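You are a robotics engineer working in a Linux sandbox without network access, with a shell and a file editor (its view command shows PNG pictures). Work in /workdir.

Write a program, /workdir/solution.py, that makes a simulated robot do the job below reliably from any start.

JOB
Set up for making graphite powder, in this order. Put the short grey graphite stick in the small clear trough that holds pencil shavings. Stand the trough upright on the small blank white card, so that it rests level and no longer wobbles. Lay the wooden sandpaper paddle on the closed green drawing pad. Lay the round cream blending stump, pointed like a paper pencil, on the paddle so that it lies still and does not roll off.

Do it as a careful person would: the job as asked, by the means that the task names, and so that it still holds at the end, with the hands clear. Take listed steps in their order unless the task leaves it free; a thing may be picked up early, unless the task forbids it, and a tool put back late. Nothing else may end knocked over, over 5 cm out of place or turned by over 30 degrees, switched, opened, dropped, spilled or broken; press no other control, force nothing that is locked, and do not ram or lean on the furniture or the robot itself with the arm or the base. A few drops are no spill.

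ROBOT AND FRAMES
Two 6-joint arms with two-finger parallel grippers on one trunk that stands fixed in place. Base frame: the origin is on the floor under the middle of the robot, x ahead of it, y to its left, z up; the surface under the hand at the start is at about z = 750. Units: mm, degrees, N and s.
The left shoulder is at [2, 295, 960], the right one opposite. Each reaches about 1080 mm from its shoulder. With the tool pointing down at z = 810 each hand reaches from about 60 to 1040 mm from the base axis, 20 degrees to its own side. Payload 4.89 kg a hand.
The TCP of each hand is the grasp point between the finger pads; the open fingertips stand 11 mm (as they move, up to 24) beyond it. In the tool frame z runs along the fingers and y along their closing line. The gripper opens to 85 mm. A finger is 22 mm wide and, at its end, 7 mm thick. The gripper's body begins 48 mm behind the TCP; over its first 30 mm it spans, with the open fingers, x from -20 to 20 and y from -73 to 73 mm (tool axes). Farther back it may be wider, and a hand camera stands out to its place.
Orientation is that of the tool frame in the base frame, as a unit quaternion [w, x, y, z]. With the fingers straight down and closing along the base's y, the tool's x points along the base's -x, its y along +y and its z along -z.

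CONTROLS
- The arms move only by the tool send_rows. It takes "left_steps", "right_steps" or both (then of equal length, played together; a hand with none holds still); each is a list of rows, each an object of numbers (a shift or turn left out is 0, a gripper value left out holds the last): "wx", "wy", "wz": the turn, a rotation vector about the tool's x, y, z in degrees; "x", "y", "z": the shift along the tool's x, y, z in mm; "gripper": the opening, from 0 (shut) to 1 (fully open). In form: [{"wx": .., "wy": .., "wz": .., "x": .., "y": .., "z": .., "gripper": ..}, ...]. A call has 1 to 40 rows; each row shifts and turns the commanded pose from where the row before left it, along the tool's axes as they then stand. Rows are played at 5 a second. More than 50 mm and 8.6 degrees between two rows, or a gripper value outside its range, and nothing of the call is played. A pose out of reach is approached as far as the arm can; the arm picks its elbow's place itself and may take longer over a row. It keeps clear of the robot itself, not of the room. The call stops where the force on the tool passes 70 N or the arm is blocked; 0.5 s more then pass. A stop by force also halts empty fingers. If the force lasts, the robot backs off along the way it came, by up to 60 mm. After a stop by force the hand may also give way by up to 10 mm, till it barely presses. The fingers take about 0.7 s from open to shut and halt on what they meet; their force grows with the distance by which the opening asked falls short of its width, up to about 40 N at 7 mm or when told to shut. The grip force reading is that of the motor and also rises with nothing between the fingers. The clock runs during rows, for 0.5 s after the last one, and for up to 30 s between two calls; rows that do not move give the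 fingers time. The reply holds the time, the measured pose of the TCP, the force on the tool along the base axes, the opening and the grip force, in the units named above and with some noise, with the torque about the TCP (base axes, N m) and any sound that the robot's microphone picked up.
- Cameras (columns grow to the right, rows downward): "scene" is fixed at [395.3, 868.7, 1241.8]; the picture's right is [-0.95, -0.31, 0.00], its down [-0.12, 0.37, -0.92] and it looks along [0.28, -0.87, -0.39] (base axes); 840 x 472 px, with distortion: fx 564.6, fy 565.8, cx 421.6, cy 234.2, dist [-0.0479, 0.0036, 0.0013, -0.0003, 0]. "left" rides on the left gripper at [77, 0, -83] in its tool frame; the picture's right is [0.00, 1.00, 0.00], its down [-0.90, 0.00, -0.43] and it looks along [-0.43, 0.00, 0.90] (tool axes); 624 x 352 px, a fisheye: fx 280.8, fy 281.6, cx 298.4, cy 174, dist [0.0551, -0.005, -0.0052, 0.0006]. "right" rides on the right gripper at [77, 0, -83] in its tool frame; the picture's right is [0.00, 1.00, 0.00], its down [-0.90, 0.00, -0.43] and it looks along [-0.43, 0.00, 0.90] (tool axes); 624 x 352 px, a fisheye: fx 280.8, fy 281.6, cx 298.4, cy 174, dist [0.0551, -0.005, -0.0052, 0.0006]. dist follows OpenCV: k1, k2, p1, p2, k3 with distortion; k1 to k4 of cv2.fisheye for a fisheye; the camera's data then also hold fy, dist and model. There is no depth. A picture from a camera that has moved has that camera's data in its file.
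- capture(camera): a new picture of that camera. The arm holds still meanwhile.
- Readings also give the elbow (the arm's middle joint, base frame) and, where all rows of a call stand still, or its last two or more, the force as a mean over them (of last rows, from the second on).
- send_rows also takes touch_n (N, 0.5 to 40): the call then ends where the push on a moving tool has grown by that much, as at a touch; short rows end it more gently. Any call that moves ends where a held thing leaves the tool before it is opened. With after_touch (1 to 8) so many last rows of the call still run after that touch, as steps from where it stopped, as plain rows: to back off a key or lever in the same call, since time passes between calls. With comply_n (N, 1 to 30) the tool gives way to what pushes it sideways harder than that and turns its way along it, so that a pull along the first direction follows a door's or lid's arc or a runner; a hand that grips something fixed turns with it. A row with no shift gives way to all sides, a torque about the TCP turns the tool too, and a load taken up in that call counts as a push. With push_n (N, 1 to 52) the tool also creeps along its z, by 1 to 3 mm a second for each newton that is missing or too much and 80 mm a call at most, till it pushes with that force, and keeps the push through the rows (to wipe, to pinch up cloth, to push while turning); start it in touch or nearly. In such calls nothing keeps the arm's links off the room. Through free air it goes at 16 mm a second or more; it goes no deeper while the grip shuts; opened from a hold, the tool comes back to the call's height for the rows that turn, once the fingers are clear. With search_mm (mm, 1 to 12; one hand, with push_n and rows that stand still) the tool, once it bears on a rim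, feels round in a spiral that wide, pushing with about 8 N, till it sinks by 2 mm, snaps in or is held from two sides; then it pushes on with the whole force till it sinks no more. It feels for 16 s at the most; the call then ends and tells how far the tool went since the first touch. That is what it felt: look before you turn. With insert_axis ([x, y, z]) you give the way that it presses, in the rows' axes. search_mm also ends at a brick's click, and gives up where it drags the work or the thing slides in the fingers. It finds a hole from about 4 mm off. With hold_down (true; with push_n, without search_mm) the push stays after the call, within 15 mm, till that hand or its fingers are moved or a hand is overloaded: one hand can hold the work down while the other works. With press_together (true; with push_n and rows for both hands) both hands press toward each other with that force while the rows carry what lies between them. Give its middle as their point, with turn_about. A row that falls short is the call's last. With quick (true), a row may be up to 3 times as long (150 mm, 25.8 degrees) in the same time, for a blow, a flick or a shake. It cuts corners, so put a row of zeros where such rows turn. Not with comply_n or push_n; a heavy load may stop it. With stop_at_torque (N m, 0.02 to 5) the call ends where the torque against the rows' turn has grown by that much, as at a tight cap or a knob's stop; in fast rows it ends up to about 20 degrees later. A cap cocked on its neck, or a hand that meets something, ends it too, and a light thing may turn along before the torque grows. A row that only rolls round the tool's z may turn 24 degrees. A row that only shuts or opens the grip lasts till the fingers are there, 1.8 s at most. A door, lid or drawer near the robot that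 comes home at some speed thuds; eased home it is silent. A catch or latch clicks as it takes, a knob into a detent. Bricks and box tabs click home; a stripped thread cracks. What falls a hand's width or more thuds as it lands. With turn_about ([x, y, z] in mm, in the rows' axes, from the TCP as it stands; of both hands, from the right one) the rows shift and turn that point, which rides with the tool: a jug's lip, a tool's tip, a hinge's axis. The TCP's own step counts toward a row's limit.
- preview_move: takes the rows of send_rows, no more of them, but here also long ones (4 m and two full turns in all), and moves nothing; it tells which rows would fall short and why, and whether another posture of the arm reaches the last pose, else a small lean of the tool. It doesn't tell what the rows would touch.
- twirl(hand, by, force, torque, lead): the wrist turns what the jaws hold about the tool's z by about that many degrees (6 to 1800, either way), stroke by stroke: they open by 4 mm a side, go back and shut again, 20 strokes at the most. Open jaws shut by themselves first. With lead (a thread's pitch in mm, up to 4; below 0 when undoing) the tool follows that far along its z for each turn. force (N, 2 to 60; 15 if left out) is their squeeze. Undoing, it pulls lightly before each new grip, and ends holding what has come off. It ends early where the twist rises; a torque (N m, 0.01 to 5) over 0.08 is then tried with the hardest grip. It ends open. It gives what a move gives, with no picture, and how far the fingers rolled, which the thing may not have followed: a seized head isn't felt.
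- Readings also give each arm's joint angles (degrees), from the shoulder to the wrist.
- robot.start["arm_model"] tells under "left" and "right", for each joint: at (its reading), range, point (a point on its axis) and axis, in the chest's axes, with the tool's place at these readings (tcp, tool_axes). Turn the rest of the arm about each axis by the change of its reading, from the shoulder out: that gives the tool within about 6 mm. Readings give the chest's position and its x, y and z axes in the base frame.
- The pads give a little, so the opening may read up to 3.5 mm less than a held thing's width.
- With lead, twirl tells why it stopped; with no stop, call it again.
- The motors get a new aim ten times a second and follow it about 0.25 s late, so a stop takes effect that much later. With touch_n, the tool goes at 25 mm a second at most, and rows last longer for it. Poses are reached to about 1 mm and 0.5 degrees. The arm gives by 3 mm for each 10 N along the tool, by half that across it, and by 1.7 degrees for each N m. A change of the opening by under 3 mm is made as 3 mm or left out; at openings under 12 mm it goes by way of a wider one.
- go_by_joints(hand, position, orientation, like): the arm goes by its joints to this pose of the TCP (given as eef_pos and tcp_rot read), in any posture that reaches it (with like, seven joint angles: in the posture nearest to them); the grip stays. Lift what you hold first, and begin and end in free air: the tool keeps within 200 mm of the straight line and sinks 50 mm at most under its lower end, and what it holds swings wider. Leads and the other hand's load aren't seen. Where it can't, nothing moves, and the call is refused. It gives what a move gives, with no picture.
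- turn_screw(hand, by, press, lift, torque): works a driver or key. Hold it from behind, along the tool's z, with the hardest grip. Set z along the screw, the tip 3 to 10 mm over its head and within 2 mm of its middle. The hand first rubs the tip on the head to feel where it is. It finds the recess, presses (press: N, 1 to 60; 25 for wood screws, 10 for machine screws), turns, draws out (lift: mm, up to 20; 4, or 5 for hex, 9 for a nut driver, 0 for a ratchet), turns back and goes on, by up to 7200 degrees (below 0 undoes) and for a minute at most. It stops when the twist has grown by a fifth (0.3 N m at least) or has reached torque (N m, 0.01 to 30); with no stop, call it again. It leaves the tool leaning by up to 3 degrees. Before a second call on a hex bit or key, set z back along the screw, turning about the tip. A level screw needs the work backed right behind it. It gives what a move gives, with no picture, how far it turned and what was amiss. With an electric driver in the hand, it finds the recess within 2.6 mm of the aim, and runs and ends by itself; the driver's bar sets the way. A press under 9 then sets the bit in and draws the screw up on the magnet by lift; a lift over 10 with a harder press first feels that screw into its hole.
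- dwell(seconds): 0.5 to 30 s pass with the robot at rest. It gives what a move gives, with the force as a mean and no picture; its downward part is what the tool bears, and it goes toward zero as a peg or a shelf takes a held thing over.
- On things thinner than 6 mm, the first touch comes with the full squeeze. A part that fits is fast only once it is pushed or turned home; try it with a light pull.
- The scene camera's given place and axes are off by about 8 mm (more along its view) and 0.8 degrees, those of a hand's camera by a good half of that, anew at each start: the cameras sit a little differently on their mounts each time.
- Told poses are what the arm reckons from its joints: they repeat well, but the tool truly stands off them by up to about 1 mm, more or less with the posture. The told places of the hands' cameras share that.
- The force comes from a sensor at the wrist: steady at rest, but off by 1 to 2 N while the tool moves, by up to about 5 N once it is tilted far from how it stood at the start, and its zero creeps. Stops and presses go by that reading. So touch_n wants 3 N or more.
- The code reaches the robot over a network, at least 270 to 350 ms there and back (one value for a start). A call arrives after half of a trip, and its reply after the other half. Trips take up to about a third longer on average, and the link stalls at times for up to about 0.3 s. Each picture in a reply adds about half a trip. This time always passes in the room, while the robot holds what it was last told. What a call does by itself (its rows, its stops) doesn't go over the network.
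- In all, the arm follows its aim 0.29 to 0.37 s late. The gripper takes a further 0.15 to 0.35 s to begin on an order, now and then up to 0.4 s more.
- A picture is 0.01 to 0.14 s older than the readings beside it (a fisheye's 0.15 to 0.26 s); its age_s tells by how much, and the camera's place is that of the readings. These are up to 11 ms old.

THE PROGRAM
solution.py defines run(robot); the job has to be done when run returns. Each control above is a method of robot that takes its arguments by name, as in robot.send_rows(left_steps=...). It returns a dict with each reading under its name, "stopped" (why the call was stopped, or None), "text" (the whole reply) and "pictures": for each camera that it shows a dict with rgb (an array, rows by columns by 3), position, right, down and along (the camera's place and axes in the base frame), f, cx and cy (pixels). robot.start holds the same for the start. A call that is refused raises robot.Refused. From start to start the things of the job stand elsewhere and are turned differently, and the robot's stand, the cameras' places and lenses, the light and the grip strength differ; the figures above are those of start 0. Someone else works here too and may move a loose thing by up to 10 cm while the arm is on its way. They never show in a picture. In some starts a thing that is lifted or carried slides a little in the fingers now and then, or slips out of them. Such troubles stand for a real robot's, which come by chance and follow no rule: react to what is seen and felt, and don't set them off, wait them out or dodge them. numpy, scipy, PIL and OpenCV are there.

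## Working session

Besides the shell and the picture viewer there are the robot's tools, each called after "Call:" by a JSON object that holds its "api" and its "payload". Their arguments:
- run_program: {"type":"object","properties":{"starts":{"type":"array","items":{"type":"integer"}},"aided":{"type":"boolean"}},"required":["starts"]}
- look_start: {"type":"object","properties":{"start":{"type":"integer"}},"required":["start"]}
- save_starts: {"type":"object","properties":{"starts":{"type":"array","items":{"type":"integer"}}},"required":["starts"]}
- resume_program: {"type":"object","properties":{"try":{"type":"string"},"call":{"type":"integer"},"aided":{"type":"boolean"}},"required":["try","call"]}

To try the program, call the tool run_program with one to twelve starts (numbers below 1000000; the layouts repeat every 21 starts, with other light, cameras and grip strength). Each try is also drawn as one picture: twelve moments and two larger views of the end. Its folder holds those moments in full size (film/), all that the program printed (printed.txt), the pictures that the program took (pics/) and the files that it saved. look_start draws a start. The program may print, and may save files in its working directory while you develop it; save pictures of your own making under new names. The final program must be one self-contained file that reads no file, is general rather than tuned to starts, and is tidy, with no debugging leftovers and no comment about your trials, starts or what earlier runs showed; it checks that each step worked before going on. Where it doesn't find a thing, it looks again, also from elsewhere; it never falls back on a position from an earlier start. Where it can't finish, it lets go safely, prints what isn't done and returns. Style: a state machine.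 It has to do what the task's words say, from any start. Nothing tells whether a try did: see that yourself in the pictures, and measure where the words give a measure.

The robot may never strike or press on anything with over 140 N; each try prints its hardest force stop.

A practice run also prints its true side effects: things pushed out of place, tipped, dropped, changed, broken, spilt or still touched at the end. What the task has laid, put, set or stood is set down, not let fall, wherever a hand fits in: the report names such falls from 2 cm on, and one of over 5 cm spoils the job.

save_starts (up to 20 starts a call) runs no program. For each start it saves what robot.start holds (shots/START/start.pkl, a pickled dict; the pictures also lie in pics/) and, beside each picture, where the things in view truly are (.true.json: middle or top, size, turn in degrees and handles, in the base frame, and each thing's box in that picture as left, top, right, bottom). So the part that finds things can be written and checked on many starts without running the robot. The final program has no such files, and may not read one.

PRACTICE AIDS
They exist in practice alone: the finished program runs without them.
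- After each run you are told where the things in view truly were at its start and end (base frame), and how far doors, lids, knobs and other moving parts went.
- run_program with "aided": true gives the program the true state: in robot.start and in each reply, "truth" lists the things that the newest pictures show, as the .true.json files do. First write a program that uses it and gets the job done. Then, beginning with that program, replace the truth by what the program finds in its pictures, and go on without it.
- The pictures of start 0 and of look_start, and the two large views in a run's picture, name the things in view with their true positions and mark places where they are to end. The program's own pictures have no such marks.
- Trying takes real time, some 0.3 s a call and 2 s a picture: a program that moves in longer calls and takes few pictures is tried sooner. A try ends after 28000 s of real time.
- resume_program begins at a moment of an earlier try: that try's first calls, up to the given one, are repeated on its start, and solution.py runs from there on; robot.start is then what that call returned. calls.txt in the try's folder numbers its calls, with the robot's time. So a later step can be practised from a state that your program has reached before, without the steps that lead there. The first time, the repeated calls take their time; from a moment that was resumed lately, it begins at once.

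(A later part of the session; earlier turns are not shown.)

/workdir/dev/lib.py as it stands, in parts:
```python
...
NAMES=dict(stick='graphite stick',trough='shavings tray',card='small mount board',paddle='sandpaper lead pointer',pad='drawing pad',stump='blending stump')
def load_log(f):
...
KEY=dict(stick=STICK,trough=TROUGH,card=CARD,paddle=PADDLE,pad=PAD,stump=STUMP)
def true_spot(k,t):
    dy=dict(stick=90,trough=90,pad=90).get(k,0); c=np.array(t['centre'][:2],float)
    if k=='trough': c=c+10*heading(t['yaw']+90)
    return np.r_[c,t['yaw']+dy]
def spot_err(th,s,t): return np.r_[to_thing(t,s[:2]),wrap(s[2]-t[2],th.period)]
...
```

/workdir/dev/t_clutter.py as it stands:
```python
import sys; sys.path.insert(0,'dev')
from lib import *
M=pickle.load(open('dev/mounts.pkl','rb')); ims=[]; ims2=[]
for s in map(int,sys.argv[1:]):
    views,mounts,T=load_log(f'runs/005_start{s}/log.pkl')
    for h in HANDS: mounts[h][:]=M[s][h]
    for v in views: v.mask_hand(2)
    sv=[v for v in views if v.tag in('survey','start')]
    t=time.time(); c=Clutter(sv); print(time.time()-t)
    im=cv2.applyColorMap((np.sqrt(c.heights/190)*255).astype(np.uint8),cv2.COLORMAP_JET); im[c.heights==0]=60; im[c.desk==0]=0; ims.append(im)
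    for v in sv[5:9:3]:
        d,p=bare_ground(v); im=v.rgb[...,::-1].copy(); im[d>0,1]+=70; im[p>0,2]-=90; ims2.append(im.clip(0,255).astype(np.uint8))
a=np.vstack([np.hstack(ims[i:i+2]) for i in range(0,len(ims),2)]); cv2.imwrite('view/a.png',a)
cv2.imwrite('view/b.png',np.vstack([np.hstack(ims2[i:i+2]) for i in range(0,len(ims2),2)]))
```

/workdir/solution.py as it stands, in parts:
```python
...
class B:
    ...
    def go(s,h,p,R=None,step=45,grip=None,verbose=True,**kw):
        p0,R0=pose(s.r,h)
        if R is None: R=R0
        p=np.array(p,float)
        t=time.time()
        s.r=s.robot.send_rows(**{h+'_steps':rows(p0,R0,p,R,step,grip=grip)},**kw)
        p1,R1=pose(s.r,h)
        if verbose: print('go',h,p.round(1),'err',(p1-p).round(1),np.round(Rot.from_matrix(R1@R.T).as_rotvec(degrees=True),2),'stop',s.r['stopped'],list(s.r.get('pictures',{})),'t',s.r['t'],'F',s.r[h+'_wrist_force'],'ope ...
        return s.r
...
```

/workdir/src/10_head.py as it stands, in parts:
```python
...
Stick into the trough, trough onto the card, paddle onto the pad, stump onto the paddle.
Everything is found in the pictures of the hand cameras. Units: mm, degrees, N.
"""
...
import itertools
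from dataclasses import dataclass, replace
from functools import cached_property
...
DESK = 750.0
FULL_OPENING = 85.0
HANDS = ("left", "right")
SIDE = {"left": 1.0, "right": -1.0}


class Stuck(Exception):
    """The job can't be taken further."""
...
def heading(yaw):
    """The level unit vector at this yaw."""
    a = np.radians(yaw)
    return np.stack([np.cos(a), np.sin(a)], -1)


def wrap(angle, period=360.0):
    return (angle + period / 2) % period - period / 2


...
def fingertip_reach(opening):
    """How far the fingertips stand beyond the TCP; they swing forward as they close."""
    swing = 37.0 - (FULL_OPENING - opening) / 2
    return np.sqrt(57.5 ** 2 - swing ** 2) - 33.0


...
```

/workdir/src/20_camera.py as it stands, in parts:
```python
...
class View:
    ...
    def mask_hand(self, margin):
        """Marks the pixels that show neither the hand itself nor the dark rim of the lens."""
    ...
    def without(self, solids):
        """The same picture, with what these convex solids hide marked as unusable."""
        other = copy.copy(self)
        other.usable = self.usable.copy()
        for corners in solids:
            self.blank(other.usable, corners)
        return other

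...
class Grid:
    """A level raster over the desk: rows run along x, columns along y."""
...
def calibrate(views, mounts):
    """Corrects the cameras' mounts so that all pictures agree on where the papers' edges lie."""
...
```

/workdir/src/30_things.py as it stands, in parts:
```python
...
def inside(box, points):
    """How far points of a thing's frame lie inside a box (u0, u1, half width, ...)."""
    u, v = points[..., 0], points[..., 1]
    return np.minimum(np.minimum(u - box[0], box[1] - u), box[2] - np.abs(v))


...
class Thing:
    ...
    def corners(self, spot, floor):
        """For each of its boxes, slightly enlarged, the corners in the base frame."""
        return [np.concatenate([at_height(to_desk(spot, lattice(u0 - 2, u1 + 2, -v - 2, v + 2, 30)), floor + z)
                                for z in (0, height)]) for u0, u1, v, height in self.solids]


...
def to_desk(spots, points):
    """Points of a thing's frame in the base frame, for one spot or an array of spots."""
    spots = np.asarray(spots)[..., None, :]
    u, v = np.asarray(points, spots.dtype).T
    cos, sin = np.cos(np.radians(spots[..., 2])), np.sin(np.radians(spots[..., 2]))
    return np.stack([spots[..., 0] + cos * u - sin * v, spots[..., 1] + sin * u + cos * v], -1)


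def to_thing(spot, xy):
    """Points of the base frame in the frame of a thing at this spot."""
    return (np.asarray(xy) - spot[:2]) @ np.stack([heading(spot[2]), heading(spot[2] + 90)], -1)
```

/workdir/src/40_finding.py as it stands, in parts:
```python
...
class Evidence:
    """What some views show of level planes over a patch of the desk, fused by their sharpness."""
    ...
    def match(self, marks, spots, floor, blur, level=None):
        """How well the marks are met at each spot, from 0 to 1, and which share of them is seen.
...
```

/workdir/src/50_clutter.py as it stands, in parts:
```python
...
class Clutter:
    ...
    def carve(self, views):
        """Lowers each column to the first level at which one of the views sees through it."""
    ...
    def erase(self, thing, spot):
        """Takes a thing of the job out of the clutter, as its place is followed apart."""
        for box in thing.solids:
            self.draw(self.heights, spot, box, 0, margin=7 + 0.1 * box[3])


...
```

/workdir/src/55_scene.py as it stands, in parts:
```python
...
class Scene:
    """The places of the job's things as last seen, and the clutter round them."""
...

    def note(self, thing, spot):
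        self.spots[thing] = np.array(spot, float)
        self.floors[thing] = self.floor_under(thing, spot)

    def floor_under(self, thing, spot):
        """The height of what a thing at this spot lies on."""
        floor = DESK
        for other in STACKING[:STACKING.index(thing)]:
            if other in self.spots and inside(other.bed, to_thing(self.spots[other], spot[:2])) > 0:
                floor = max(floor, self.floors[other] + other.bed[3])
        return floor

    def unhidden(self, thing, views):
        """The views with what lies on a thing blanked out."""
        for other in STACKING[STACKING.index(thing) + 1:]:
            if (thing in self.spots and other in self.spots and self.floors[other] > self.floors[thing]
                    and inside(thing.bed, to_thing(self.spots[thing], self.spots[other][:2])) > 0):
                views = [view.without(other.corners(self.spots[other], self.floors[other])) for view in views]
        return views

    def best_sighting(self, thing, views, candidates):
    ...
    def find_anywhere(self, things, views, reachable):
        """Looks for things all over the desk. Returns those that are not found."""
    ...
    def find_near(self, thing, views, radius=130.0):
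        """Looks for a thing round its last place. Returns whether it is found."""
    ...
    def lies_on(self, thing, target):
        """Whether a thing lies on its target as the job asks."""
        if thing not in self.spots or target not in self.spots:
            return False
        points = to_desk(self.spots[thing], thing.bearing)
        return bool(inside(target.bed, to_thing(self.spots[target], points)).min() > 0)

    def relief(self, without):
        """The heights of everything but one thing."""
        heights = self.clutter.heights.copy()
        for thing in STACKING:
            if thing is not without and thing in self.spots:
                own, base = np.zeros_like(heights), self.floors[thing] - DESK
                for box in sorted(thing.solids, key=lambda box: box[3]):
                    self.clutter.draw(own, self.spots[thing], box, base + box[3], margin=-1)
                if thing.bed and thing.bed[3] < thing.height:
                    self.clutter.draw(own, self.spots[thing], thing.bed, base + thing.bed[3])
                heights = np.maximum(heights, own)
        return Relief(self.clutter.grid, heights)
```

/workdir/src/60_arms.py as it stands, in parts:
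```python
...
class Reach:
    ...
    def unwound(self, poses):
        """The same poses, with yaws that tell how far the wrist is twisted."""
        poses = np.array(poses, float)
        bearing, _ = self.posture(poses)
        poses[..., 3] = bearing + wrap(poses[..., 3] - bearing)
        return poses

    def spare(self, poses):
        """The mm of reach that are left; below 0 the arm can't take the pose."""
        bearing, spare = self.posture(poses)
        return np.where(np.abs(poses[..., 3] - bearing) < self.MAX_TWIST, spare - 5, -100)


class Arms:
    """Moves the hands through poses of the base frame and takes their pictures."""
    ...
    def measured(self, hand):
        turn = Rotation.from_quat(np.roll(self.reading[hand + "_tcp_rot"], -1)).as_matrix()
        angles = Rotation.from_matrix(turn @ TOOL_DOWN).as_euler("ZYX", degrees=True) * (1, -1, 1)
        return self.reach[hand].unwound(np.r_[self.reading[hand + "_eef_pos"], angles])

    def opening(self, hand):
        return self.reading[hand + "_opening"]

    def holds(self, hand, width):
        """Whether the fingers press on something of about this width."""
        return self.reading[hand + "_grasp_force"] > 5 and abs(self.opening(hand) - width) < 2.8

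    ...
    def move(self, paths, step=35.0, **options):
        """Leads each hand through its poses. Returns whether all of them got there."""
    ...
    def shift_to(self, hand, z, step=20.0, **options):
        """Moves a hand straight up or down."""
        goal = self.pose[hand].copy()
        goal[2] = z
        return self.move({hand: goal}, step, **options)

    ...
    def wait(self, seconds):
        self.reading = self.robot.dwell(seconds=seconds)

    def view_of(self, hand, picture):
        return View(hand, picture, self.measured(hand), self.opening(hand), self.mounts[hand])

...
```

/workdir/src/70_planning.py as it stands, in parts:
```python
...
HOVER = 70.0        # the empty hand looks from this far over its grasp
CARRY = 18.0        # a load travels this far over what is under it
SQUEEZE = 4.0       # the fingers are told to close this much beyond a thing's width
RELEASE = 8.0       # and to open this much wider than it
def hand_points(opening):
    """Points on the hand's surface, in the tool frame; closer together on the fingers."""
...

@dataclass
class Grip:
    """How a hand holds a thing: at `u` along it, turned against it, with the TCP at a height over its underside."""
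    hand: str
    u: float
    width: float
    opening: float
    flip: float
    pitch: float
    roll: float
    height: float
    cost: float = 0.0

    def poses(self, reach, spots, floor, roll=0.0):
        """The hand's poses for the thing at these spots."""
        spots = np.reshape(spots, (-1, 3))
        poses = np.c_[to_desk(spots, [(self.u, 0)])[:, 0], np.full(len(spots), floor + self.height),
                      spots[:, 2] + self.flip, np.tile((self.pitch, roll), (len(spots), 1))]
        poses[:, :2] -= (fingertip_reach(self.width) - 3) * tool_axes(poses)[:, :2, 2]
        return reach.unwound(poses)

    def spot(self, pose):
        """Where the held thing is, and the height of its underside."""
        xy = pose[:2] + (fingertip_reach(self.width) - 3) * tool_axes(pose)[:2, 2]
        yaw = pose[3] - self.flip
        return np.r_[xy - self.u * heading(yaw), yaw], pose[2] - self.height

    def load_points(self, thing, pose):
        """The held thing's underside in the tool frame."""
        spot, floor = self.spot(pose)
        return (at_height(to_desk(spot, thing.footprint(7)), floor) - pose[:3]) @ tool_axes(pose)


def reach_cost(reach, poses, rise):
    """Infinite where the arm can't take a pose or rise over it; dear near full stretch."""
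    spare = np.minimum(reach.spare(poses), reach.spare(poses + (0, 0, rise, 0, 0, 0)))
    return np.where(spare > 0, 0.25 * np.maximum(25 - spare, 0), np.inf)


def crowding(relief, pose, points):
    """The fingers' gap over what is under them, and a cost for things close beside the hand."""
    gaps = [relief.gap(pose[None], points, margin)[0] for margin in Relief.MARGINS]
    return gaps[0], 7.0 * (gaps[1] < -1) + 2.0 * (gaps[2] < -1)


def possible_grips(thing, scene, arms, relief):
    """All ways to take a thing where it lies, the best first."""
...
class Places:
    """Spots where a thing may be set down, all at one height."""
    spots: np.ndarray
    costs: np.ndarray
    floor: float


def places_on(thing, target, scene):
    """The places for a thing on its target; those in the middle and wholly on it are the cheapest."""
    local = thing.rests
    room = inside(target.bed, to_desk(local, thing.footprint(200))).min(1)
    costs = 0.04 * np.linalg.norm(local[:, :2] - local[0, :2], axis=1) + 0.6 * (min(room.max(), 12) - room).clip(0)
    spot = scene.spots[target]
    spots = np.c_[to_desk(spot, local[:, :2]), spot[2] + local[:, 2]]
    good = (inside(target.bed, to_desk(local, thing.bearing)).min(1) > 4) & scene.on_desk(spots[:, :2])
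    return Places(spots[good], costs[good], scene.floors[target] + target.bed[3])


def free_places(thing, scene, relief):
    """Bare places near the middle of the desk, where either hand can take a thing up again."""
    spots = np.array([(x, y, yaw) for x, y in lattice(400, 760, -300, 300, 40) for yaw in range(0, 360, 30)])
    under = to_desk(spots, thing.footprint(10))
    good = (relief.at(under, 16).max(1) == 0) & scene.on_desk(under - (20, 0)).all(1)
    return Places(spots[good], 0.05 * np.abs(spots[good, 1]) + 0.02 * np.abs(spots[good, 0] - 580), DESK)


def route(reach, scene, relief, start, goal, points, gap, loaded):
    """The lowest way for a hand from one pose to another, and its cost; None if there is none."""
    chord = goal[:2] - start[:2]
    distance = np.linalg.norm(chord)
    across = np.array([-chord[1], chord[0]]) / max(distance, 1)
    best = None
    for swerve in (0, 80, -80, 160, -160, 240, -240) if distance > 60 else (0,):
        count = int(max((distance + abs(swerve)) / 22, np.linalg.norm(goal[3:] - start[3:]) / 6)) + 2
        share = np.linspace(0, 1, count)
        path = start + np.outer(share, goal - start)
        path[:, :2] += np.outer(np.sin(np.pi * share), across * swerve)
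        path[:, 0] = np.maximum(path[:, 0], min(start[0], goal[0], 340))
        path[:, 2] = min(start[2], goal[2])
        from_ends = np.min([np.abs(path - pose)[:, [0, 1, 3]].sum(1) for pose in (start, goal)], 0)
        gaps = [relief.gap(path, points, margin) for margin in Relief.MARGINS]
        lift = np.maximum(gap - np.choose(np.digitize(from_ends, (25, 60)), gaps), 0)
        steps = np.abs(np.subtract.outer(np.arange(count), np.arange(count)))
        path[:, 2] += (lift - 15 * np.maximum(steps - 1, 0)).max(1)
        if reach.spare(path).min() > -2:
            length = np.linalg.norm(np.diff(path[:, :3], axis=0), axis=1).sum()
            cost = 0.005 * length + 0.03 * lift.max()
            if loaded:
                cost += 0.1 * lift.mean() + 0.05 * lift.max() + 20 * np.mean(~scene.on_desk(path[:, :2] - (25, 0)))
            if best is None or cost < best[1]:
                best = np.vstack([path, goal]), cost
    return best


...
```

```bash
cd /workdir; cat > src/80_job.py <<'E'


# ---------------------------------------------------------------- the job

# Poses of the right hand; the left one takes their mirror images, in an order that keeps the two apart.
TOUR = np.array([(430, -170, 1020, 0, -8, 0), (540, -480, 1020, 75, 0, 0), (780, -520, 1020, 90, 0, 0),
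                 (800, -330, 1020, 0, 10, 0), (800, -160, 1020, -85, 0, 0), (680, -120, 1020, 0, 0, 0),
                 (560, -140, 1020, -85, 0, 0)], float)
PARKED = np.array([360, -600, 1000, -20, 0, 0], float)
MIRROR = {"right": np.ones(6), "left": np.array([1, -1, 1, -1, 1, -1])}
MAX_VISITS = 14


def apart(thing, spot, other):
    """How far the ends of a thing lie apart between two spots."""
    turn = np.radians(wrap(spot[2] - other[2], thing.period))
    return np.linalg.norm(spot[:2] - other[:2]) + abs(turn) * thing.length / 2


class Job:
    """A state machine: each state is a method that returns the next one."""

    def __init__(self, robot):
        self.robot, self.arms = robot, Arms(robot)
        self.scene = self.thing = self.target = self.transfer = self.sought = None
        self.put_on = None      # the target of the present transfer; None for a place on the bare desk
        self.blocked_at = None  # where the fingers last met something on their way down
        self.inspected = False

    def run(self):
        state, visits = self.survey, Counter()
        try:
            while state is not None:
                visits[state.__name__, self.thing] += 1
                if visits[state.__name__, self.thing] > MAX_VISITS:
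                    raise Stuck(f"too many attempts to {state.__name__.replace('_', ' ')}")
                state = state()
        except (Stuck, self.robot.Refused) as trouble:
            self.give_up(trouble)

    # ------------------------------------------------------------ states

    def survey(self):
        """Looks over the whole desk, tunes the cameras and finds the things."""
        views = [self.arms.view_of(hand, self.robot.start["pictures"][hand]) for hand in HANDS] + self.tour(0)
        if not calibrate(views, self.arms.mounts):
            views += self.tour(1)
            calibrate(views, self.arms.mounts)
        self.scene = Scene(views)
        self.scene.find_anywhere(THINGS, views, self.arms.can_reach)
        return self.choose_step

    def choose_step(self):
        for thing, target in STEPS:
            if not self.scene.lies_on(thing, target):
                self.thing, self.target, self.inspected = thing, target, False
                return self.plan
        return self.review

    def plan(self):
        """Chooses hand, grip and place; if no hand can do it in one go, a place in between."""
        scene, thing = self.scene, self.thing
        for needed in (thing, self.target):
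            if needed not in scene.spots:
                self.sought = needed
                return self.search_desk
        relief = scene.relief(thing)
        grips = possible_grips(thing, scene, self.arms, relief)
        self.put_on = self.target
        self.transfer = plan_transfer(thing, grips, places_on(thing, self.target, scene), scene, self.arms, relief)
        if self.transfer is None and not self.inspected:
            return self.inspect
        if self.transfer is None:
            self.put_on = None
            self.transfer = plan_transfer(thing, grips, free_places(thing, scene, relief), scene, self.arms, relief)
        if self.transfer is None:
            raise Stuck(f"no hand can take the {thing.name} where it lies")
        return self.approach

    def inspect(self):
        """Looks closely round the thing and its target, to learn how much room there really is."""
        self.inspected = True
        for thing in (self.thing, self.target):
            views = list(self.looks_at(self.scene.spots[thing]))
            if views and self.scene.find_near(thing, views):
                self.scene.clutter.erase(thing, self.scene.spots[thing])
        return self.plan

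    def approach(self):
        """Hovers over the thing and checks that it still lies there."""
        grip, planned = self.transfer.grip, self.scene.spots[self.thing]
        self.make_room_for(grip.hand)
        self.arms.grip(grip.hand, grip.opening)
        if not self.travel(grip.hand, self.hover_over(self.transfer.pick)):
            return self.plan
        if not self.scene.find_near(self.thing, [self.look(grip.hand)]):
            self.sought = self.thing
            return self.search_near
        return self.grasp if apart(self.thing, self.scene.spots[self.thing], planned) < 7 else self.choose_step

    def grasp(self):
        arms, grip, spot = self.arms, self.transfer.grip, self.scene.spots[self.thing]
        hover = arms.pose[grip.hand].copy()
        pick = grip.poses(arms.reach[grip.hand], spot, self.scene.floors[self.thing], grip.roll)[0]
        pick[3] = hover[3] + wrap(pick[3] - hover[3])
        arms.move({grip.hand: np.r_[pick[:2], hover[2], pick[3:]]})
        if arms.shift_to(grip.hand, pick[2] + 6, 5.0, touch_n=5):
            arms.shift_to(grip.hand, pick[2], 2.0, touch_n=4)
        short = arms.pose[grip.hand][2] - pick[2]
        met_before = self.blocked_at is not None and apart(self.thing, spot, self.blocked_at) < 7
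        if short < 3 or (met_before and short < 25):
            arms.grip(grip.hand, grip.width - SQUEEZE)
            if arms.holds(grip.hand, grip.width):
                return self.lift
            arms.grip(grip.hand, grip.opening)
        self.blocked_at = spot if short >= 3 else None
        arms.shift_to(grip.hand, hover[2], 10.0)
        return self.plan

    def lift(self):
        grip = self.transfer.grip
        self.transfer.pick = self.arms.pose[grip.hand].copy()
        self.arms.shift_to(grip.hand, self.transfer.pick[2] + CARRY, 6.0)
        return self.carry if self.arms.holds(grip.hand, grip.width) else self.recover

    def carry(self):
        grip = self.transfer.grip
        self.travel(grip.hand, self.transfer.lookout, loaded=True)
        return self.aim if self.arms.holds(grip.hand, grip.width) else self.recover

    def aim(self):
        """Checks how the load sits in the fingers and where its target lies now."""
        arms, scene, grip = self.arms, self.scene, self.transfer.grip
        if self.put_on is None:
            return self.set_down
        lookout, views = arms.pose[grip.hand].copy(), []
        for ahead in (0, -70, 70):
            if ahead and not self.travel(grip.hand, lookout + np.r_[ahead * heading(lookout[3]), 0, 0, 0, 0], True):
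                continue
            view = arms.look(grip.hand)
            if not arms.holds(grip.hand, grip.width):
                return self.recover
            grip.u -= slide(self.thing, view, *grip.spot(arms.pose[grip.hand]))
            views.append(view.without(self.thing.corners(*grip.spot(arms.pose[grip.hand]))))
            if scene.find_near(self.put_on, views):
                break
        else:
            return self.put_back
        transfer = plan_transfer(self.thing, [grip], places_on(self.thing, self.put_on, scene), scene, arms,
                                 scene.relief(self.thing), arms.pose[grip.hand])
        if transfer is None:
            return self.put_back
        self.transfer = replace(transfer, pick=self.transfer.pick)
        return self.set_down if np.abs(transfer.lookout - arms.pose[grip.hand]).max() < 20 else self.carry

    def put_back(self):
        """Returns the load to where it was taken, as its target is lost or out of this grip's reach."""
        pick = self.transfer.pick
        self.transfer = replace(self.transfer, put=pick, lookout=pick + (0, 0, CARRY, 0, 0, 0))
        self.sought, self.put_on = self.put_on, None
        return self.carry

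    def set_down(self):
        """Lowers the load until it bears on something, and lets go there."""
        arms, grip, put = self.arms, self.transfer.grip, self.transfer.put
        lookout = arms.pose[grip.hand].copy()
        arms.move({grip.hand: np.r_[put[:2], lookout[2], put[3:]]}, 15.0)
        touched = not (arms.shift_to(grip.hand, put[2] + 7, 4.0, touch_n=4)
                       and arms.shift_to(grip.hand, put[2] - 5, 1.0, touch_n=3))
        if touched and 2.5 < arms.pose[grip.hand][2] - put[2] < 16 and arms.holds(grip.hand, grip.width):
            arms.shift_to(grip.hand, put[2] - 1, 1.0, touch_n=8)
        if not arms.holds(grip.hand, grip.width):
            return self.recover
        if not touched or arms.pose[grip.hand][2] - put[2] > 12:
            arms.shift_to(grip.hand, lookout[2], 8.0)
            return self.carry
        arms.grip(grip.hand, grip.width + RELEASE)
        self.scene.note(self.thing, grip.spot(arms.pose[grip.hand])[0])
        arms.wait(0.5)
        arms.shift_to(grip.hand, arms.pose[grip.hand][2] + 15, 5.0)
        arms.move({grip.hand: self.hover_over(put)}, 20.0)
        return self.verify

    def verify(self):
        """Checks from above that the thing lies where it was put."""
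        hand = self.transfer.grip.hand
        if self.put_on is None:
            return self.plan if self.sought is None else self.search_near
        self.arms.wait(1.5)
        views = [self.look(hand)]
        for thing in (self.target, self.thing):
            if not self.scene.find_near(thing, views):
                self.sought = thing
                return self.search_near
        return self.choose_step

    def recover(self):
        """The load has left the fingers: it is looked for round the place where that happened."""
        grip = self.transfer.grip
        self.scene.note(self.thing, grip.spot(self.arms.pose[grip.hand])[0])
        self.let_go(grip.hand)
        self.arms.wait(2.0)
        self.sought = self.thing
        return self.search_near

    def search_near(self):
        views = []
        for view in self.looks_at(self.scene.spots[self.sought]):
            views.append(view)
            if self.scene.find_near(self.sought, views, 190.0):
                self.sought = None
                return self.choose_step
        self.scene.forget(self.sought)
        return self.search_desk

    def search_desk(self):
        for variant in (1, 2):
            if not self.scene.find_anywhere([self.sought], self.tour(variant), self.arms.can_reach):
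                self.sought = None
                return self.choose_step
        raise Stuck(f"the {self.sought.name} is not to be found")

    def review(self):
        """Looks at both piles once more: all has to lie as asked, and lie still."""
        for pile in ((CARD, TROUGH, STICK), (PAD, PADDLE, STUMP)):
            views, missing = [], pile
            for view in self.looks_at(self.scene.spots[pile[1]]):
                views.append(view)
                missing = [thing for thing in pile if not self.scene.find_near(thing, views)]
                if not missing:
                    break
            if missing:
                self.sought = missing[0]
                return self.search_near
        return self.watch if all(self.scene.lies_on(*step) for step in STEPS) else self.choose_step

    def watch(self):
        """Makes sure that the stump does not creep."""
        hand, before = self.looking_hand, self.scene.spots[STUMP]
        self.arms.wait(4.0)
        if self.scene.find_near(STUMP, [self.look(hand)]) and abs(to_thing(before, self.scene.spots[STUMP][:2])[1]) < 2:
            return self.finish
        return self.review

    def finish(self):
        for hand in HANDS:
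            self.park(hand)
        print("Done: stick in the trough, trough on the card, paddle on the pad, stump on the paddle.")
        return None

    def give_up(self, trouble):
        print(f"Stopped: {trouble}.")
        for thing, target in STEPS:
            if self.scene is None or not self.scene.lies_on(thing, target):
                print(f"Not done: the {thing.name} is not seen {'in' if target is TROUGH else 'on'} the {target.name}.")
        with suppress(self.robot.Refused):
            for hand in HANDS:
                self.let_go(hand)

    # ------------------------------------------------------------ moves that several states use

    def tour(self, variant):
        """Takes both cameras over the whole desk; each variant looks from other poses."""
        if self.scene is not None:
            for hand in HANDS:
                self.park(hand)
                self.arms.grip(hand, FULL_OPENING)
        poses = TOUR + np.array([(0, 0, 0, 0, 0, 0), (-35, -25, -15, 25, 0, 0), (-15, -50, -25, -25, 0, 0)])[variant]
        views = []
        for right, left in zip(poses, np.roll(poses, -2, axis=0)):
            self.arms.move({"right": right, "left": left * MIRROR["left"]}, 45.0)
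            views += [self.arms.look(hand) for hand in HANDS]
        return views

    def look(self, hand):
        """A picture with an empty hand; it also clears space in the clutter."""
        view = self.arms.look(hand)
        self.scene.clutter.carve([view])
        self.looking_hand = hand
        return view

    def looks_at(self, spot):
        """Yields pictures of a place from one side after another."""
        hand = min(HANDS, key=lambda hand: np.linalg.norm(spot[:2] - self.arms.reach[hand].base[:2]))
        reach, relief, points = self.arms.reach[hand], self.scene.relief(None), hand_points(FULL_OPENING)
        outward = np.degrees(np.arctan2(*(spot[:2] - reach.base[:2])[::-1]))
        self.make_room_for(hand)
        for turn in (0, 80, -80, 150):
            for back in (0, 50, 100, 150, 200):
                xy = spot[:2] + 10 * heading(outward + turn) - back * heading(outward)
                pose = reach.unwound(np.r_[xy, DESK + 110, outward + turn, back / 10 * (turn == 0), 0])
                pose[2] += max(20 - relief.gap(pose[None], points, 16)[0], 0)
                if reach.spare(pose) > 0 and self.travel(hand, pose):
                    self.arms.grip(hand, FULL_OPENING)
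                    yield self.look(hand)
                    break

    def hover_over(self, pose):
        reach = self.arms.reach[self.transfer.grip.hand]
        raised = pose + np.outer((HOVER, HOVER - 10, HOVER - 20), (0, 0, 1, 0, 0, 0))
        return next((pose for pose in raised if reach.spare(pose) > 0), raised[-1])

    def travel(self, hand, goal, loaded=False):
        """Goes to a pose on a way that clears the relief. Returns whether the hand got there."""
        start, points = self.arms.pose[hand], hand_points(self.arms.opening(hand))
        if loaded:
            points = np.concatenate([points, self.transfer.grip.load_points(self.thing, start)])
        relief = self.scene.relief(self.thing if loaded else None)
        way = route(self.arms.reach[hand], self.scene, relief, start, goal, points, loaded)
        return way is not None and self.arms.move({hand: way[0]}, 25.0 if loaded else 40.0)

    def park(self, hand):
        goal = PARKED * MIRROR[hand]
        if np.abs(self.arms.pose[hand] - goal).max() > 5 and not self.travel(hand, goal):
            raise Stuck(f"the {hand} hand can't get out of the way")

    def make_room_for(self, hand):
        self.park("left" if hand == "right" else "right")

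    def let_go(self, hand):
        """Sets down whatever the hand still holds, opens it and lifts it clear."""
        arms = self.arms
        if arms.reading[hand + "_grasp_force"] > 5:
            arms.shift_to(hand, DESK + fingertip_reach(arms.opening(hand)), 2.0, touch_n=3)
        arms.grip(hand, arms.opening(hand) + SQUEEZE + RELEASE)
        arms.shift_to(hand, max(arms.pose[hand][2], DESK + 90), 8.0)


def run(robot):
    Job(robot).run()
E
python - <<'E'
def sub(f,a,b,n=1):
    s=open(f).read(); assert s.count(a)>=1,(f,a); open(f,'w').write(s.replace(a,b))
P='/workdir/src/70_planning.py'
sub('/workdir/src/10_head.py','from dataclasses','from collections import Counter\nfrom contextlib import suppress\nfrom dataclasses')
sub('/workdir/src/10_head.py','SIDE = {"left": 1.0, "right": -1.0}\n','')
sub(P,'''    floor: float


def places_on''','''    floor: float
    rise: float = CARRY     # the hand stops this far over a place to look at it,
    back: float = 0.0       # and this far short of it


def places_on''')
sub(P,"    return Places(spots[good], costs[good], scene.floors[target] + target.bed[3])",
"""    return Places(spots[good], costs[good], scene.floors[target] + target.bed[3],
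                  max(CARRY, target.height - target.bed[3] + LOAD_GAP), 45.0 * (target is PAD))""")
sub(P,"CARRY = 18.0        # a load travels this far over what is under it\n","CARRY = 18.0        # a load travels this far over the desk\nLOAD_GAP = 12.0     # and this far over anything else\nHAND_GAP = 25.0\n")
sub(P,"def route(reach, scene, relief, start, goal, points, gap, loaded):","def route(reach, scene, relief, start, goal, points, loaded):")
sub(P,"""        lift = np.maximum(gap - np.choose(np.digitize(from_ends, (25, 60)), gaps), 0)
""","""        lift = ((LOAD_GAP if loaded else HAND_GAP) - np.choose(np.digitize(from_ends, (25, 60)), gaps)).clip(0)
        lift[[0, -1]] = np.maximum(lift[[0, -1]], (start[2], goal[2]) - path[0, 2])
""")
s=open(P).read()
s=s[:s.index('@dataclass\nclass Transfer')]+'''@dataclass
class Transfer:
    grip: Grip
    pick: np.ndarray
    put: np.ndarray
    cost: float
    lookout: np.ndarray = None


def plan_transfer(thing, grips, places, scene, arms, relief, held_at=None):
    """The cheapest grip and place between which the hand can carry a thing; None if there is none."""
    options, cheapest = [], np.inf
    for grip in grips if len(places.spots) else ():
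        if grip.cost > cheapest + 15:
            break
        reach = arms.reach[grip.hand]
        pick = held_at if held_at is not None else grip.poses(
            reach, scene.spots[thing], scene.floors[thing], grip.roll)[0]
        puts = grip.poses(reach, places.spots, places.floor)
        costs = grip.cost + places.costs + reach_cost(reach, puts, HOVER - 20) + 0.02 * np.abs(puts[:, 3] - pick[3])
        costs += 0.004 * np.linalg.norm(puts[:, :2] - pick[:2], axis=1)
        cheapest = min(cheapest, costs.min())
        options += [Transfer(grip, pick, puts[i], costs[i])
                    for i in np.argsort(costs)[:4 if held_at is None else 40] if np.isfinite(costs[i])]
    best, routed = None, 0
    for option in sorted(options, key=lambda option: option.cost)[:400]:
        if routed >= (60 if best is None else 10):
            break
        grip, reach = option.grip, arms.reach[option.grip.hand]
        gap, crowded = crowding(relief, option.put, hand_points(grip.width + RELEASE))
        load = grip.load_points(thing, option.put)
        if gap < -1.2 or relief.gap(option.put[None], load, 3)[0] < -1.2:
            continue
        option.lookout = option.put + np.r_[-places.back * heading(option.put[3]), places.rise, 0, 0, 0]
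        points = np.concatenate([hand_points(grip.width), load])
        if reach.spare(option.lookout) < 0 or relief.gap(option.lookout[None], points, 8)[0] < LOAD_GAP - 2:
            option.lookout[:2] = option.put[:2]
        start = option.pick + (0, 0, CARRY * (held_at is None), 0, 0, 0)
        way, routed = route(reach, scene, relief, start, option.lookout, points, True), routed + 1
        if way is not None:
            option.cost += crowded + way[1]
            best = option if best is None or option.cost < best.cost else best
    return best
'''
open(P,'w').write(s)
S='/workdir/src/55_scene.py'
sub(S,'''    def note(self, thing, spot):
        self.spots[thing] = np.array(spot, float)
        self.floors[thing] = self.floor_under(thing, spot)
''','''    def riders(self, thing):
        """What lies on a thing, directly or not."""
        return [other for other in STACKING[STACKING.index(thing) + 1:]
                if thing.bed and thing in self.spots and other in self.spots
                and inside(thing.bed, to_thing(self.spots[thing], self.spots[other][:2])) > 0]

    def note(self, thing, spot):
        """Gives a thing a new place; what lies on it goes along."""
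        riders, old = self.riders(thing), self.spots.get(thing)
        self.spots[thing] = np.array(spot, float)
        self.floors[thing] = self.floor_under(thing, spot)
        for other in riders:
            x, y = to_desk(self.spots[thing], [to_thing(old, self.spots[other][:2])])[0]
            self.spots[other] = np.array([x, y, self.spots[other][2] + spot[2] - old[2]])
            self.floors[other] = self.floor_under(other, self.spots[other])

    def forget(self, thing):
        """A close look has shown that a thing is not where it was taken to be."""
        self.refuted[thing].append(self.spots.pop(thing)[:2])
''')
sub(S,'''        for other in STACKING[STACKING.index(thing) + 1:]:
            if (thing in self.spots and other in self.spots and self.floors[other] > self.floors[thing]
                    and inside(thing.bed, to_thing(self.spots[thing], self.spots[other][:2])) > 0):
                views = [view.without(other.corners(self.spots[other], self.floors[other])) for view in views]
        return views
''','''        solids = [box for other in self.riders(thing) for box in other.corners(self.spots[other], self.floors[other])]
        return [view.without(solids) for view in views]
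''')
sub(S,'''        """The heights of everything but one thing."""
        heights = self.clutter.heights.copy()
        for thing in STACKING:
            if thing is not without and thing in self.spots:
''','''        """The heights of everything but one thing and what lies on it."""
        heights = self.clutter.heights.copy()
        left_out = [without] + self.riders(without) if without else []
        for thing in STACKING:
            if thing not in left_out and thing in self.spots:
''')
sub(S,"            if other in self.spots and inside(","            if other.bed and other in self.spots and inside(")
open('/workdir/src/40_finding.py','a').write('''

def slide(thing, view, spot, floor):
    """How far a held thing lies along its axis from where it is taken to be; 0 if the picture doesn't tell."""
    reach = thing.length + 20
    evidence = Evidence([view], Grid(spot[0] - reach, spot[0] + reach, spot[1] - reach, spot[1] + reach, 0.7))
    shifts = np.arange(-0.4 * thing.length, 0.4 * thing.length, 0.5)
    trials = np.c_[to_desk(spot, np.c_[shifts, 0 * shifts]), np.full(len(shifts), spot[2])]
    score, _ = evidence.match(thing.marks, trials, floor, 1.0)
    best = np.argmax(score - 0.0005 * np.abs(shifts))
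    return shifts[best] if score[best] > score[np.abs(shifts).argmin()] + 0.04 else 0.0
''')
E
cat > dev/debug.py <<'E'


# ---- development logging
import pickle as _pk, time as _time, traceback as _tb
_LOG, _OUT, _JOB, _TRUTH = [], [], [None], {}
_NAMES = {'graphite stick': STICK, 'shavings tray': TROUGH, 'small mount board': CARD, 'sandpaper lead pointer': PADDLE, 'drawing pad': PAD, 'blending stump': STUMP}
def _say(*a): _OUT.append(' '.join(str(np.round(x, 1)) if isinstance(x, (np.ndarray, float)) else str(x) for x in a))
def _true(th):
    t = _TRUTH.get(th)
    if t is None: return None
    c = np.array(t['centre'][:2], float) + (10 * heading(t['yaw'] + 90) if th is TROUGH else 0)
    return np.r_[c, t['yaw'] + (90 if th in (STICK, TROUGH, PAD) else 0)]
def _patch(cls, name):
    def deco(f):
        old = getattr(cls, name)
        def new(self, *a, **k): return f(old, self, *a, **k)
        new.__name__ = name
        setattr(cls, name, new)
    return deco
def _log(arms, hand, pic, truth):
    j = _JOB[0]
    for t in truth or []:
        if t['name'] in _NAMES: _TRUTH[_NAMES[t['name']]] = t
    _LOG.append(dict(tag=getattr(j, 'now', 'start'), hand=hand, pic=pic, pose=arms.measured(hand), opening=arms.opening(hand), truth=truth,
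                     thing=j.thing and j.thing.name, mount=arms.mounts[hand].copy(), grip=j.transfer and dict(vars(j.transfer.grip)),
                     spots=j.scene and {t.name: (s.copy(), j.scene.floors[t]) for t, s in j.scene.spots.items()}))
@_patch(Arms, 'look')
def _(old, self, hand):
    r = self.robot.capture(camera=hand); _log(self, hand, r['pictures'][hand], r.get('truth'))
    return self.view_of(hand, r['pictures'][hand])
@_patch(Arms, 'move')
def _(old, self, paths, *a, **k):
    ok = old(self, paths, *a, **k)
    for h, p in paths.items():
        p = np.reshape(p, (-1, 6))
        if not ok or len(p) > 1: _say('    move', h, 'ok' if ok else 'SHORT', p[-1], 'top', p[:, 2].max(), 'err', self.measured(h) - p[-1], (self.reading['stopped'] or '')[:110], '' if ok else self.reading[h + '_wrist_force'])
    return ok
@_patch(Arms, 'grip')
def _(old, self, hand, o):
    old(self, hand, o); _say('    grip', hand, float(o), '->', self.opening(hand), self.reading[hand + '_grasp_force'])
@_patch(Scene, 'best_sighting')
def _(old, self, th, views, cands):
    s = old(self, th, views, cands); t = _true(th)
    _say('    see', th.name, len(views), 'NONE' if s is None else '%.2f/%.2f' % (s.score, s.seen), '' if s is None else s.spot,
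         '' if s is None or t is None else 'err %s' % np.round(np.r_[to_thing(t, s.spot[:2]), wrap(s.spot[2] - t[2], th.period)], 1))
    return s
_slide = slide
def slide(th, view, spot, floor):
    d = _slide(th, view, spot, floor); t = _true(th)
    _say('    slide', float(d), '' if t is None else 'true %s tilt %s' % (np.round(to_thing(spot, t[:2]), 1), _TRUTH[th]['tilt'])); return d
for _n in 'survey choose_step plan inspect approach grasp lift carry aim put_back set_down verify recover search_near search_desk review watch finish'.split():
    if hasattr(Job, _n):
        @_patch(Job, _n)
        def _(old, self, n=_n):
            self.now = n; _say(n, self.thing and self.thing.name, 't', self.arms.reading['t'], 'pic', len(_LOG)); c = _time.process_time()
            r = old(self); self.path.append(n); self.cpu[n] += _time.process_time() - c
            if n == 'plan' and self.transfer: g = self.transfer.grip; _say('    plan', g.hand, 'u', g.u, 'open', g.opening, 'cost', float(g.cost), float(self.transfer.cost), self.transfer.pick, self.transfer.put, 'RELAY' * (self.put_on is None))
            return r
def run(robot):
    np.set_printoptions(suppress=True, linewidth=200)
    j = _JOB[0] = Job(robot); j.path = []; j.cpu = Counter()
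    for h in HANDS: _log(j.arms, h, robot.start['pictures'][h], robot.start.get('truth'))
    try: j.run()
    except Exception: _say(_tb.format_exc()); print(_tb.format_exc()[-600:])
    finally:
        _say({k: round(v, 1) for k, v in j.cpu.items()})
        open('out.txt', 'w').write('\n'.join(_OUT) + '\n'); _pk.dump(_LOG, open('log.pkl', 'wb'))
        c = Counter(j.path); print('states', len(j.path), {k: v for k, v in c.items() if v > {'choose_step': 5, 'survey': 1, 'review': 1, 'watch': 1, 'finish': 1}.get(k, 4 if k in 'plan approach grasp lift carry aim set_down verify'.split() else 0)}, 'pics', len(_LOG))
E
cat > build.sh <<'E'
#!/bin/bash
cd /workdir; cat src/*.py > solution.py; [ "$1" = final ] || cat $([ -n "$1" ] && echo dev/$1.py) dev/debug.py >> solution.py; python -m py_compile solution.py && rm -rf __pycache__
E
chmod +x build.sh; ./build.sh; python dev/t_clutter.py 0 1 4 9 2>&1 | tail -3; cat > dev/t_plan.py <<'E'
import sys; sys.path.insert(0,'dev')
from lib import *
M=pickle.load(open('dev/mounts.pkl','rb'))
class R: pass
for s in map(int,sys.argv[1:]):
    views,mounts,T=load_log(f'runs/005_start{s}/log.pkl')
    for h in HANDS: mounts[h][:]=M[s][h]
    for v in views: v.mask_hand(2)
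    sv=[v for v in views if v.tag in('survey','start')]
    r=R(); r.start=pickle.load(open(f'shots/{s}/start.pkl','rb')); arms=Arms(r)
    t=time.time(); sc=Scene(sv); miss=sc.find_anywhere(THINGS,sv,arms.can_reach); print(s,'%.1f'%(time.time()-t),[m.name for m in miss],[spot_err(th,sc.spots[th],true_spot(k,T[NAMES[k]])).round() for k,th in KEY.items() if th in sc.spots])
    for th,ta in STEPS:
        t=time.time(); rel=sc.relief(th); g=possible_grips(th,sc,arms,rel); t1=time.time(); tr=plan_transfer(th,g,places_on(th,ta,sc),sc,arms,rel)
        print('  ',th.name,len(g),'%.1f+%.1fs'%(t1-t,time.time()-t1),tr and (tr.grip.hand,tr.grip.u,tr.grip.opening,round(float(tr.grip.cost),1),round(float(tr.cost),1),tr.pick.round(),tr.put.round()))
        if tr: sc.note(th,tr.grip.spot(tr.put)[0])
E
python dev/t_plan.py 0 1 4
```

```text
1.1284270286560059
1.1651043891906738
1.211454153060913
0 9.9 [] [array([ 0.,  0., -0.]), array([ 0., -2., -2.]), array([ 1.,  0., -0.]), array([-1., -2., -1.]), array([ 0.,  0., -0.]), array([ 2., -2., -0.])]
   graphite stick 17 0.2+0.1s ('right', 0, 27, 13.8, 29.0, array([ 623., -518.,  778., -151.,  -16.,    0.]), array([ 496., -408.,  782., -115.,  -16.,    0.]))
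   shavings trough 108 0.1+0.2s ('right', 0, 78, 0.0, 4.5, array([ 499., -402.,  784.,   65.,    0.,   -0.]), array([ 543., -114.,  786.,  146.,    0.,    0.]))
   sandpaper paddle 174 0.4+0.5s ('right', 15, 52, 12.2, 22.0, array([ 993., -212.,  779.,   51.,   16.,   -6.]), array([598., 164., 789.,  45.,  16.,   0.]))
   blending stump 242 0.5+0.2s ('left', 0, 31, 16.2, 21.8, array([917., 369., 778.,  57.,  24.,   0.]), array([608., 174., 797.,  45.,  24.,   0.]))
1 10.9 [] [array([-1., -0.,  0.]), array([ 0., -1., -0.]), array([-0., -0.,  0.]), array([ 1., -1.,  1.]), array([-2.,  1., -0.]), array([-8.,  0., -0.])]
   graphite stick 150 0.2+0.1s ('right', 0, 27, 0.0, 14.5, array([ 650., -456.,  776.,  -19.,    0.,    0.]), array([ 523., -328.,  780.,  -30.,    0.,    0.]))
   shavings trough 132 0.1+0.2s ('left', 0, 78, 0.0, 3.3, array([ 523., -328.,  784.,  -30.,    0.,   -0.]), array([ 587., -131.,  786.,   13.,    0.,    0.]))
   sandpaper paddle 0 0.4+0.0s None
   blending stump 338 0.5+0.1s None
4 14.5 [] [array([ 1., -0., -0.]), array([-1.,  1.,  1.]), array([-0., -1.,  0.]), array([-2., -0., -0.]), array([ 0., -1., -0.]), array([-1., -2., -0.])]
   graphite stick 600 0.3+0.3s ('right', 0, 27, 0.0, 16.4, array([ 352., -208.,  776.,  -21.,    0.,    0.]), array([267., -38., 780.,  -3.,   0.,   0.]))
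   shavings trough 160 0.1+0.2s ('left', 0, 78, 0.0, 4.8, array([ 267.,  -38.,  784., -183.,    0.,   -0.]), array([ 437.,  -73.,  786., -146.,    0.,    0.]))
   sandpaper paddle 128 0.5+0.5s ('left', 50, 52, 22.3, 32.4, array([811., -91., 778.,  79., -32.,  -3.]), array([450., 173., 788.,  40., -32.,   0.]))
   blending stump 42 0.6+0.2s ('left', 38, 31, 29.4, 39.9, array([901., 299., 780.,  97., -16.,  -4.]), array([462., 183., 799.,  40., -16.,   0.]))
```

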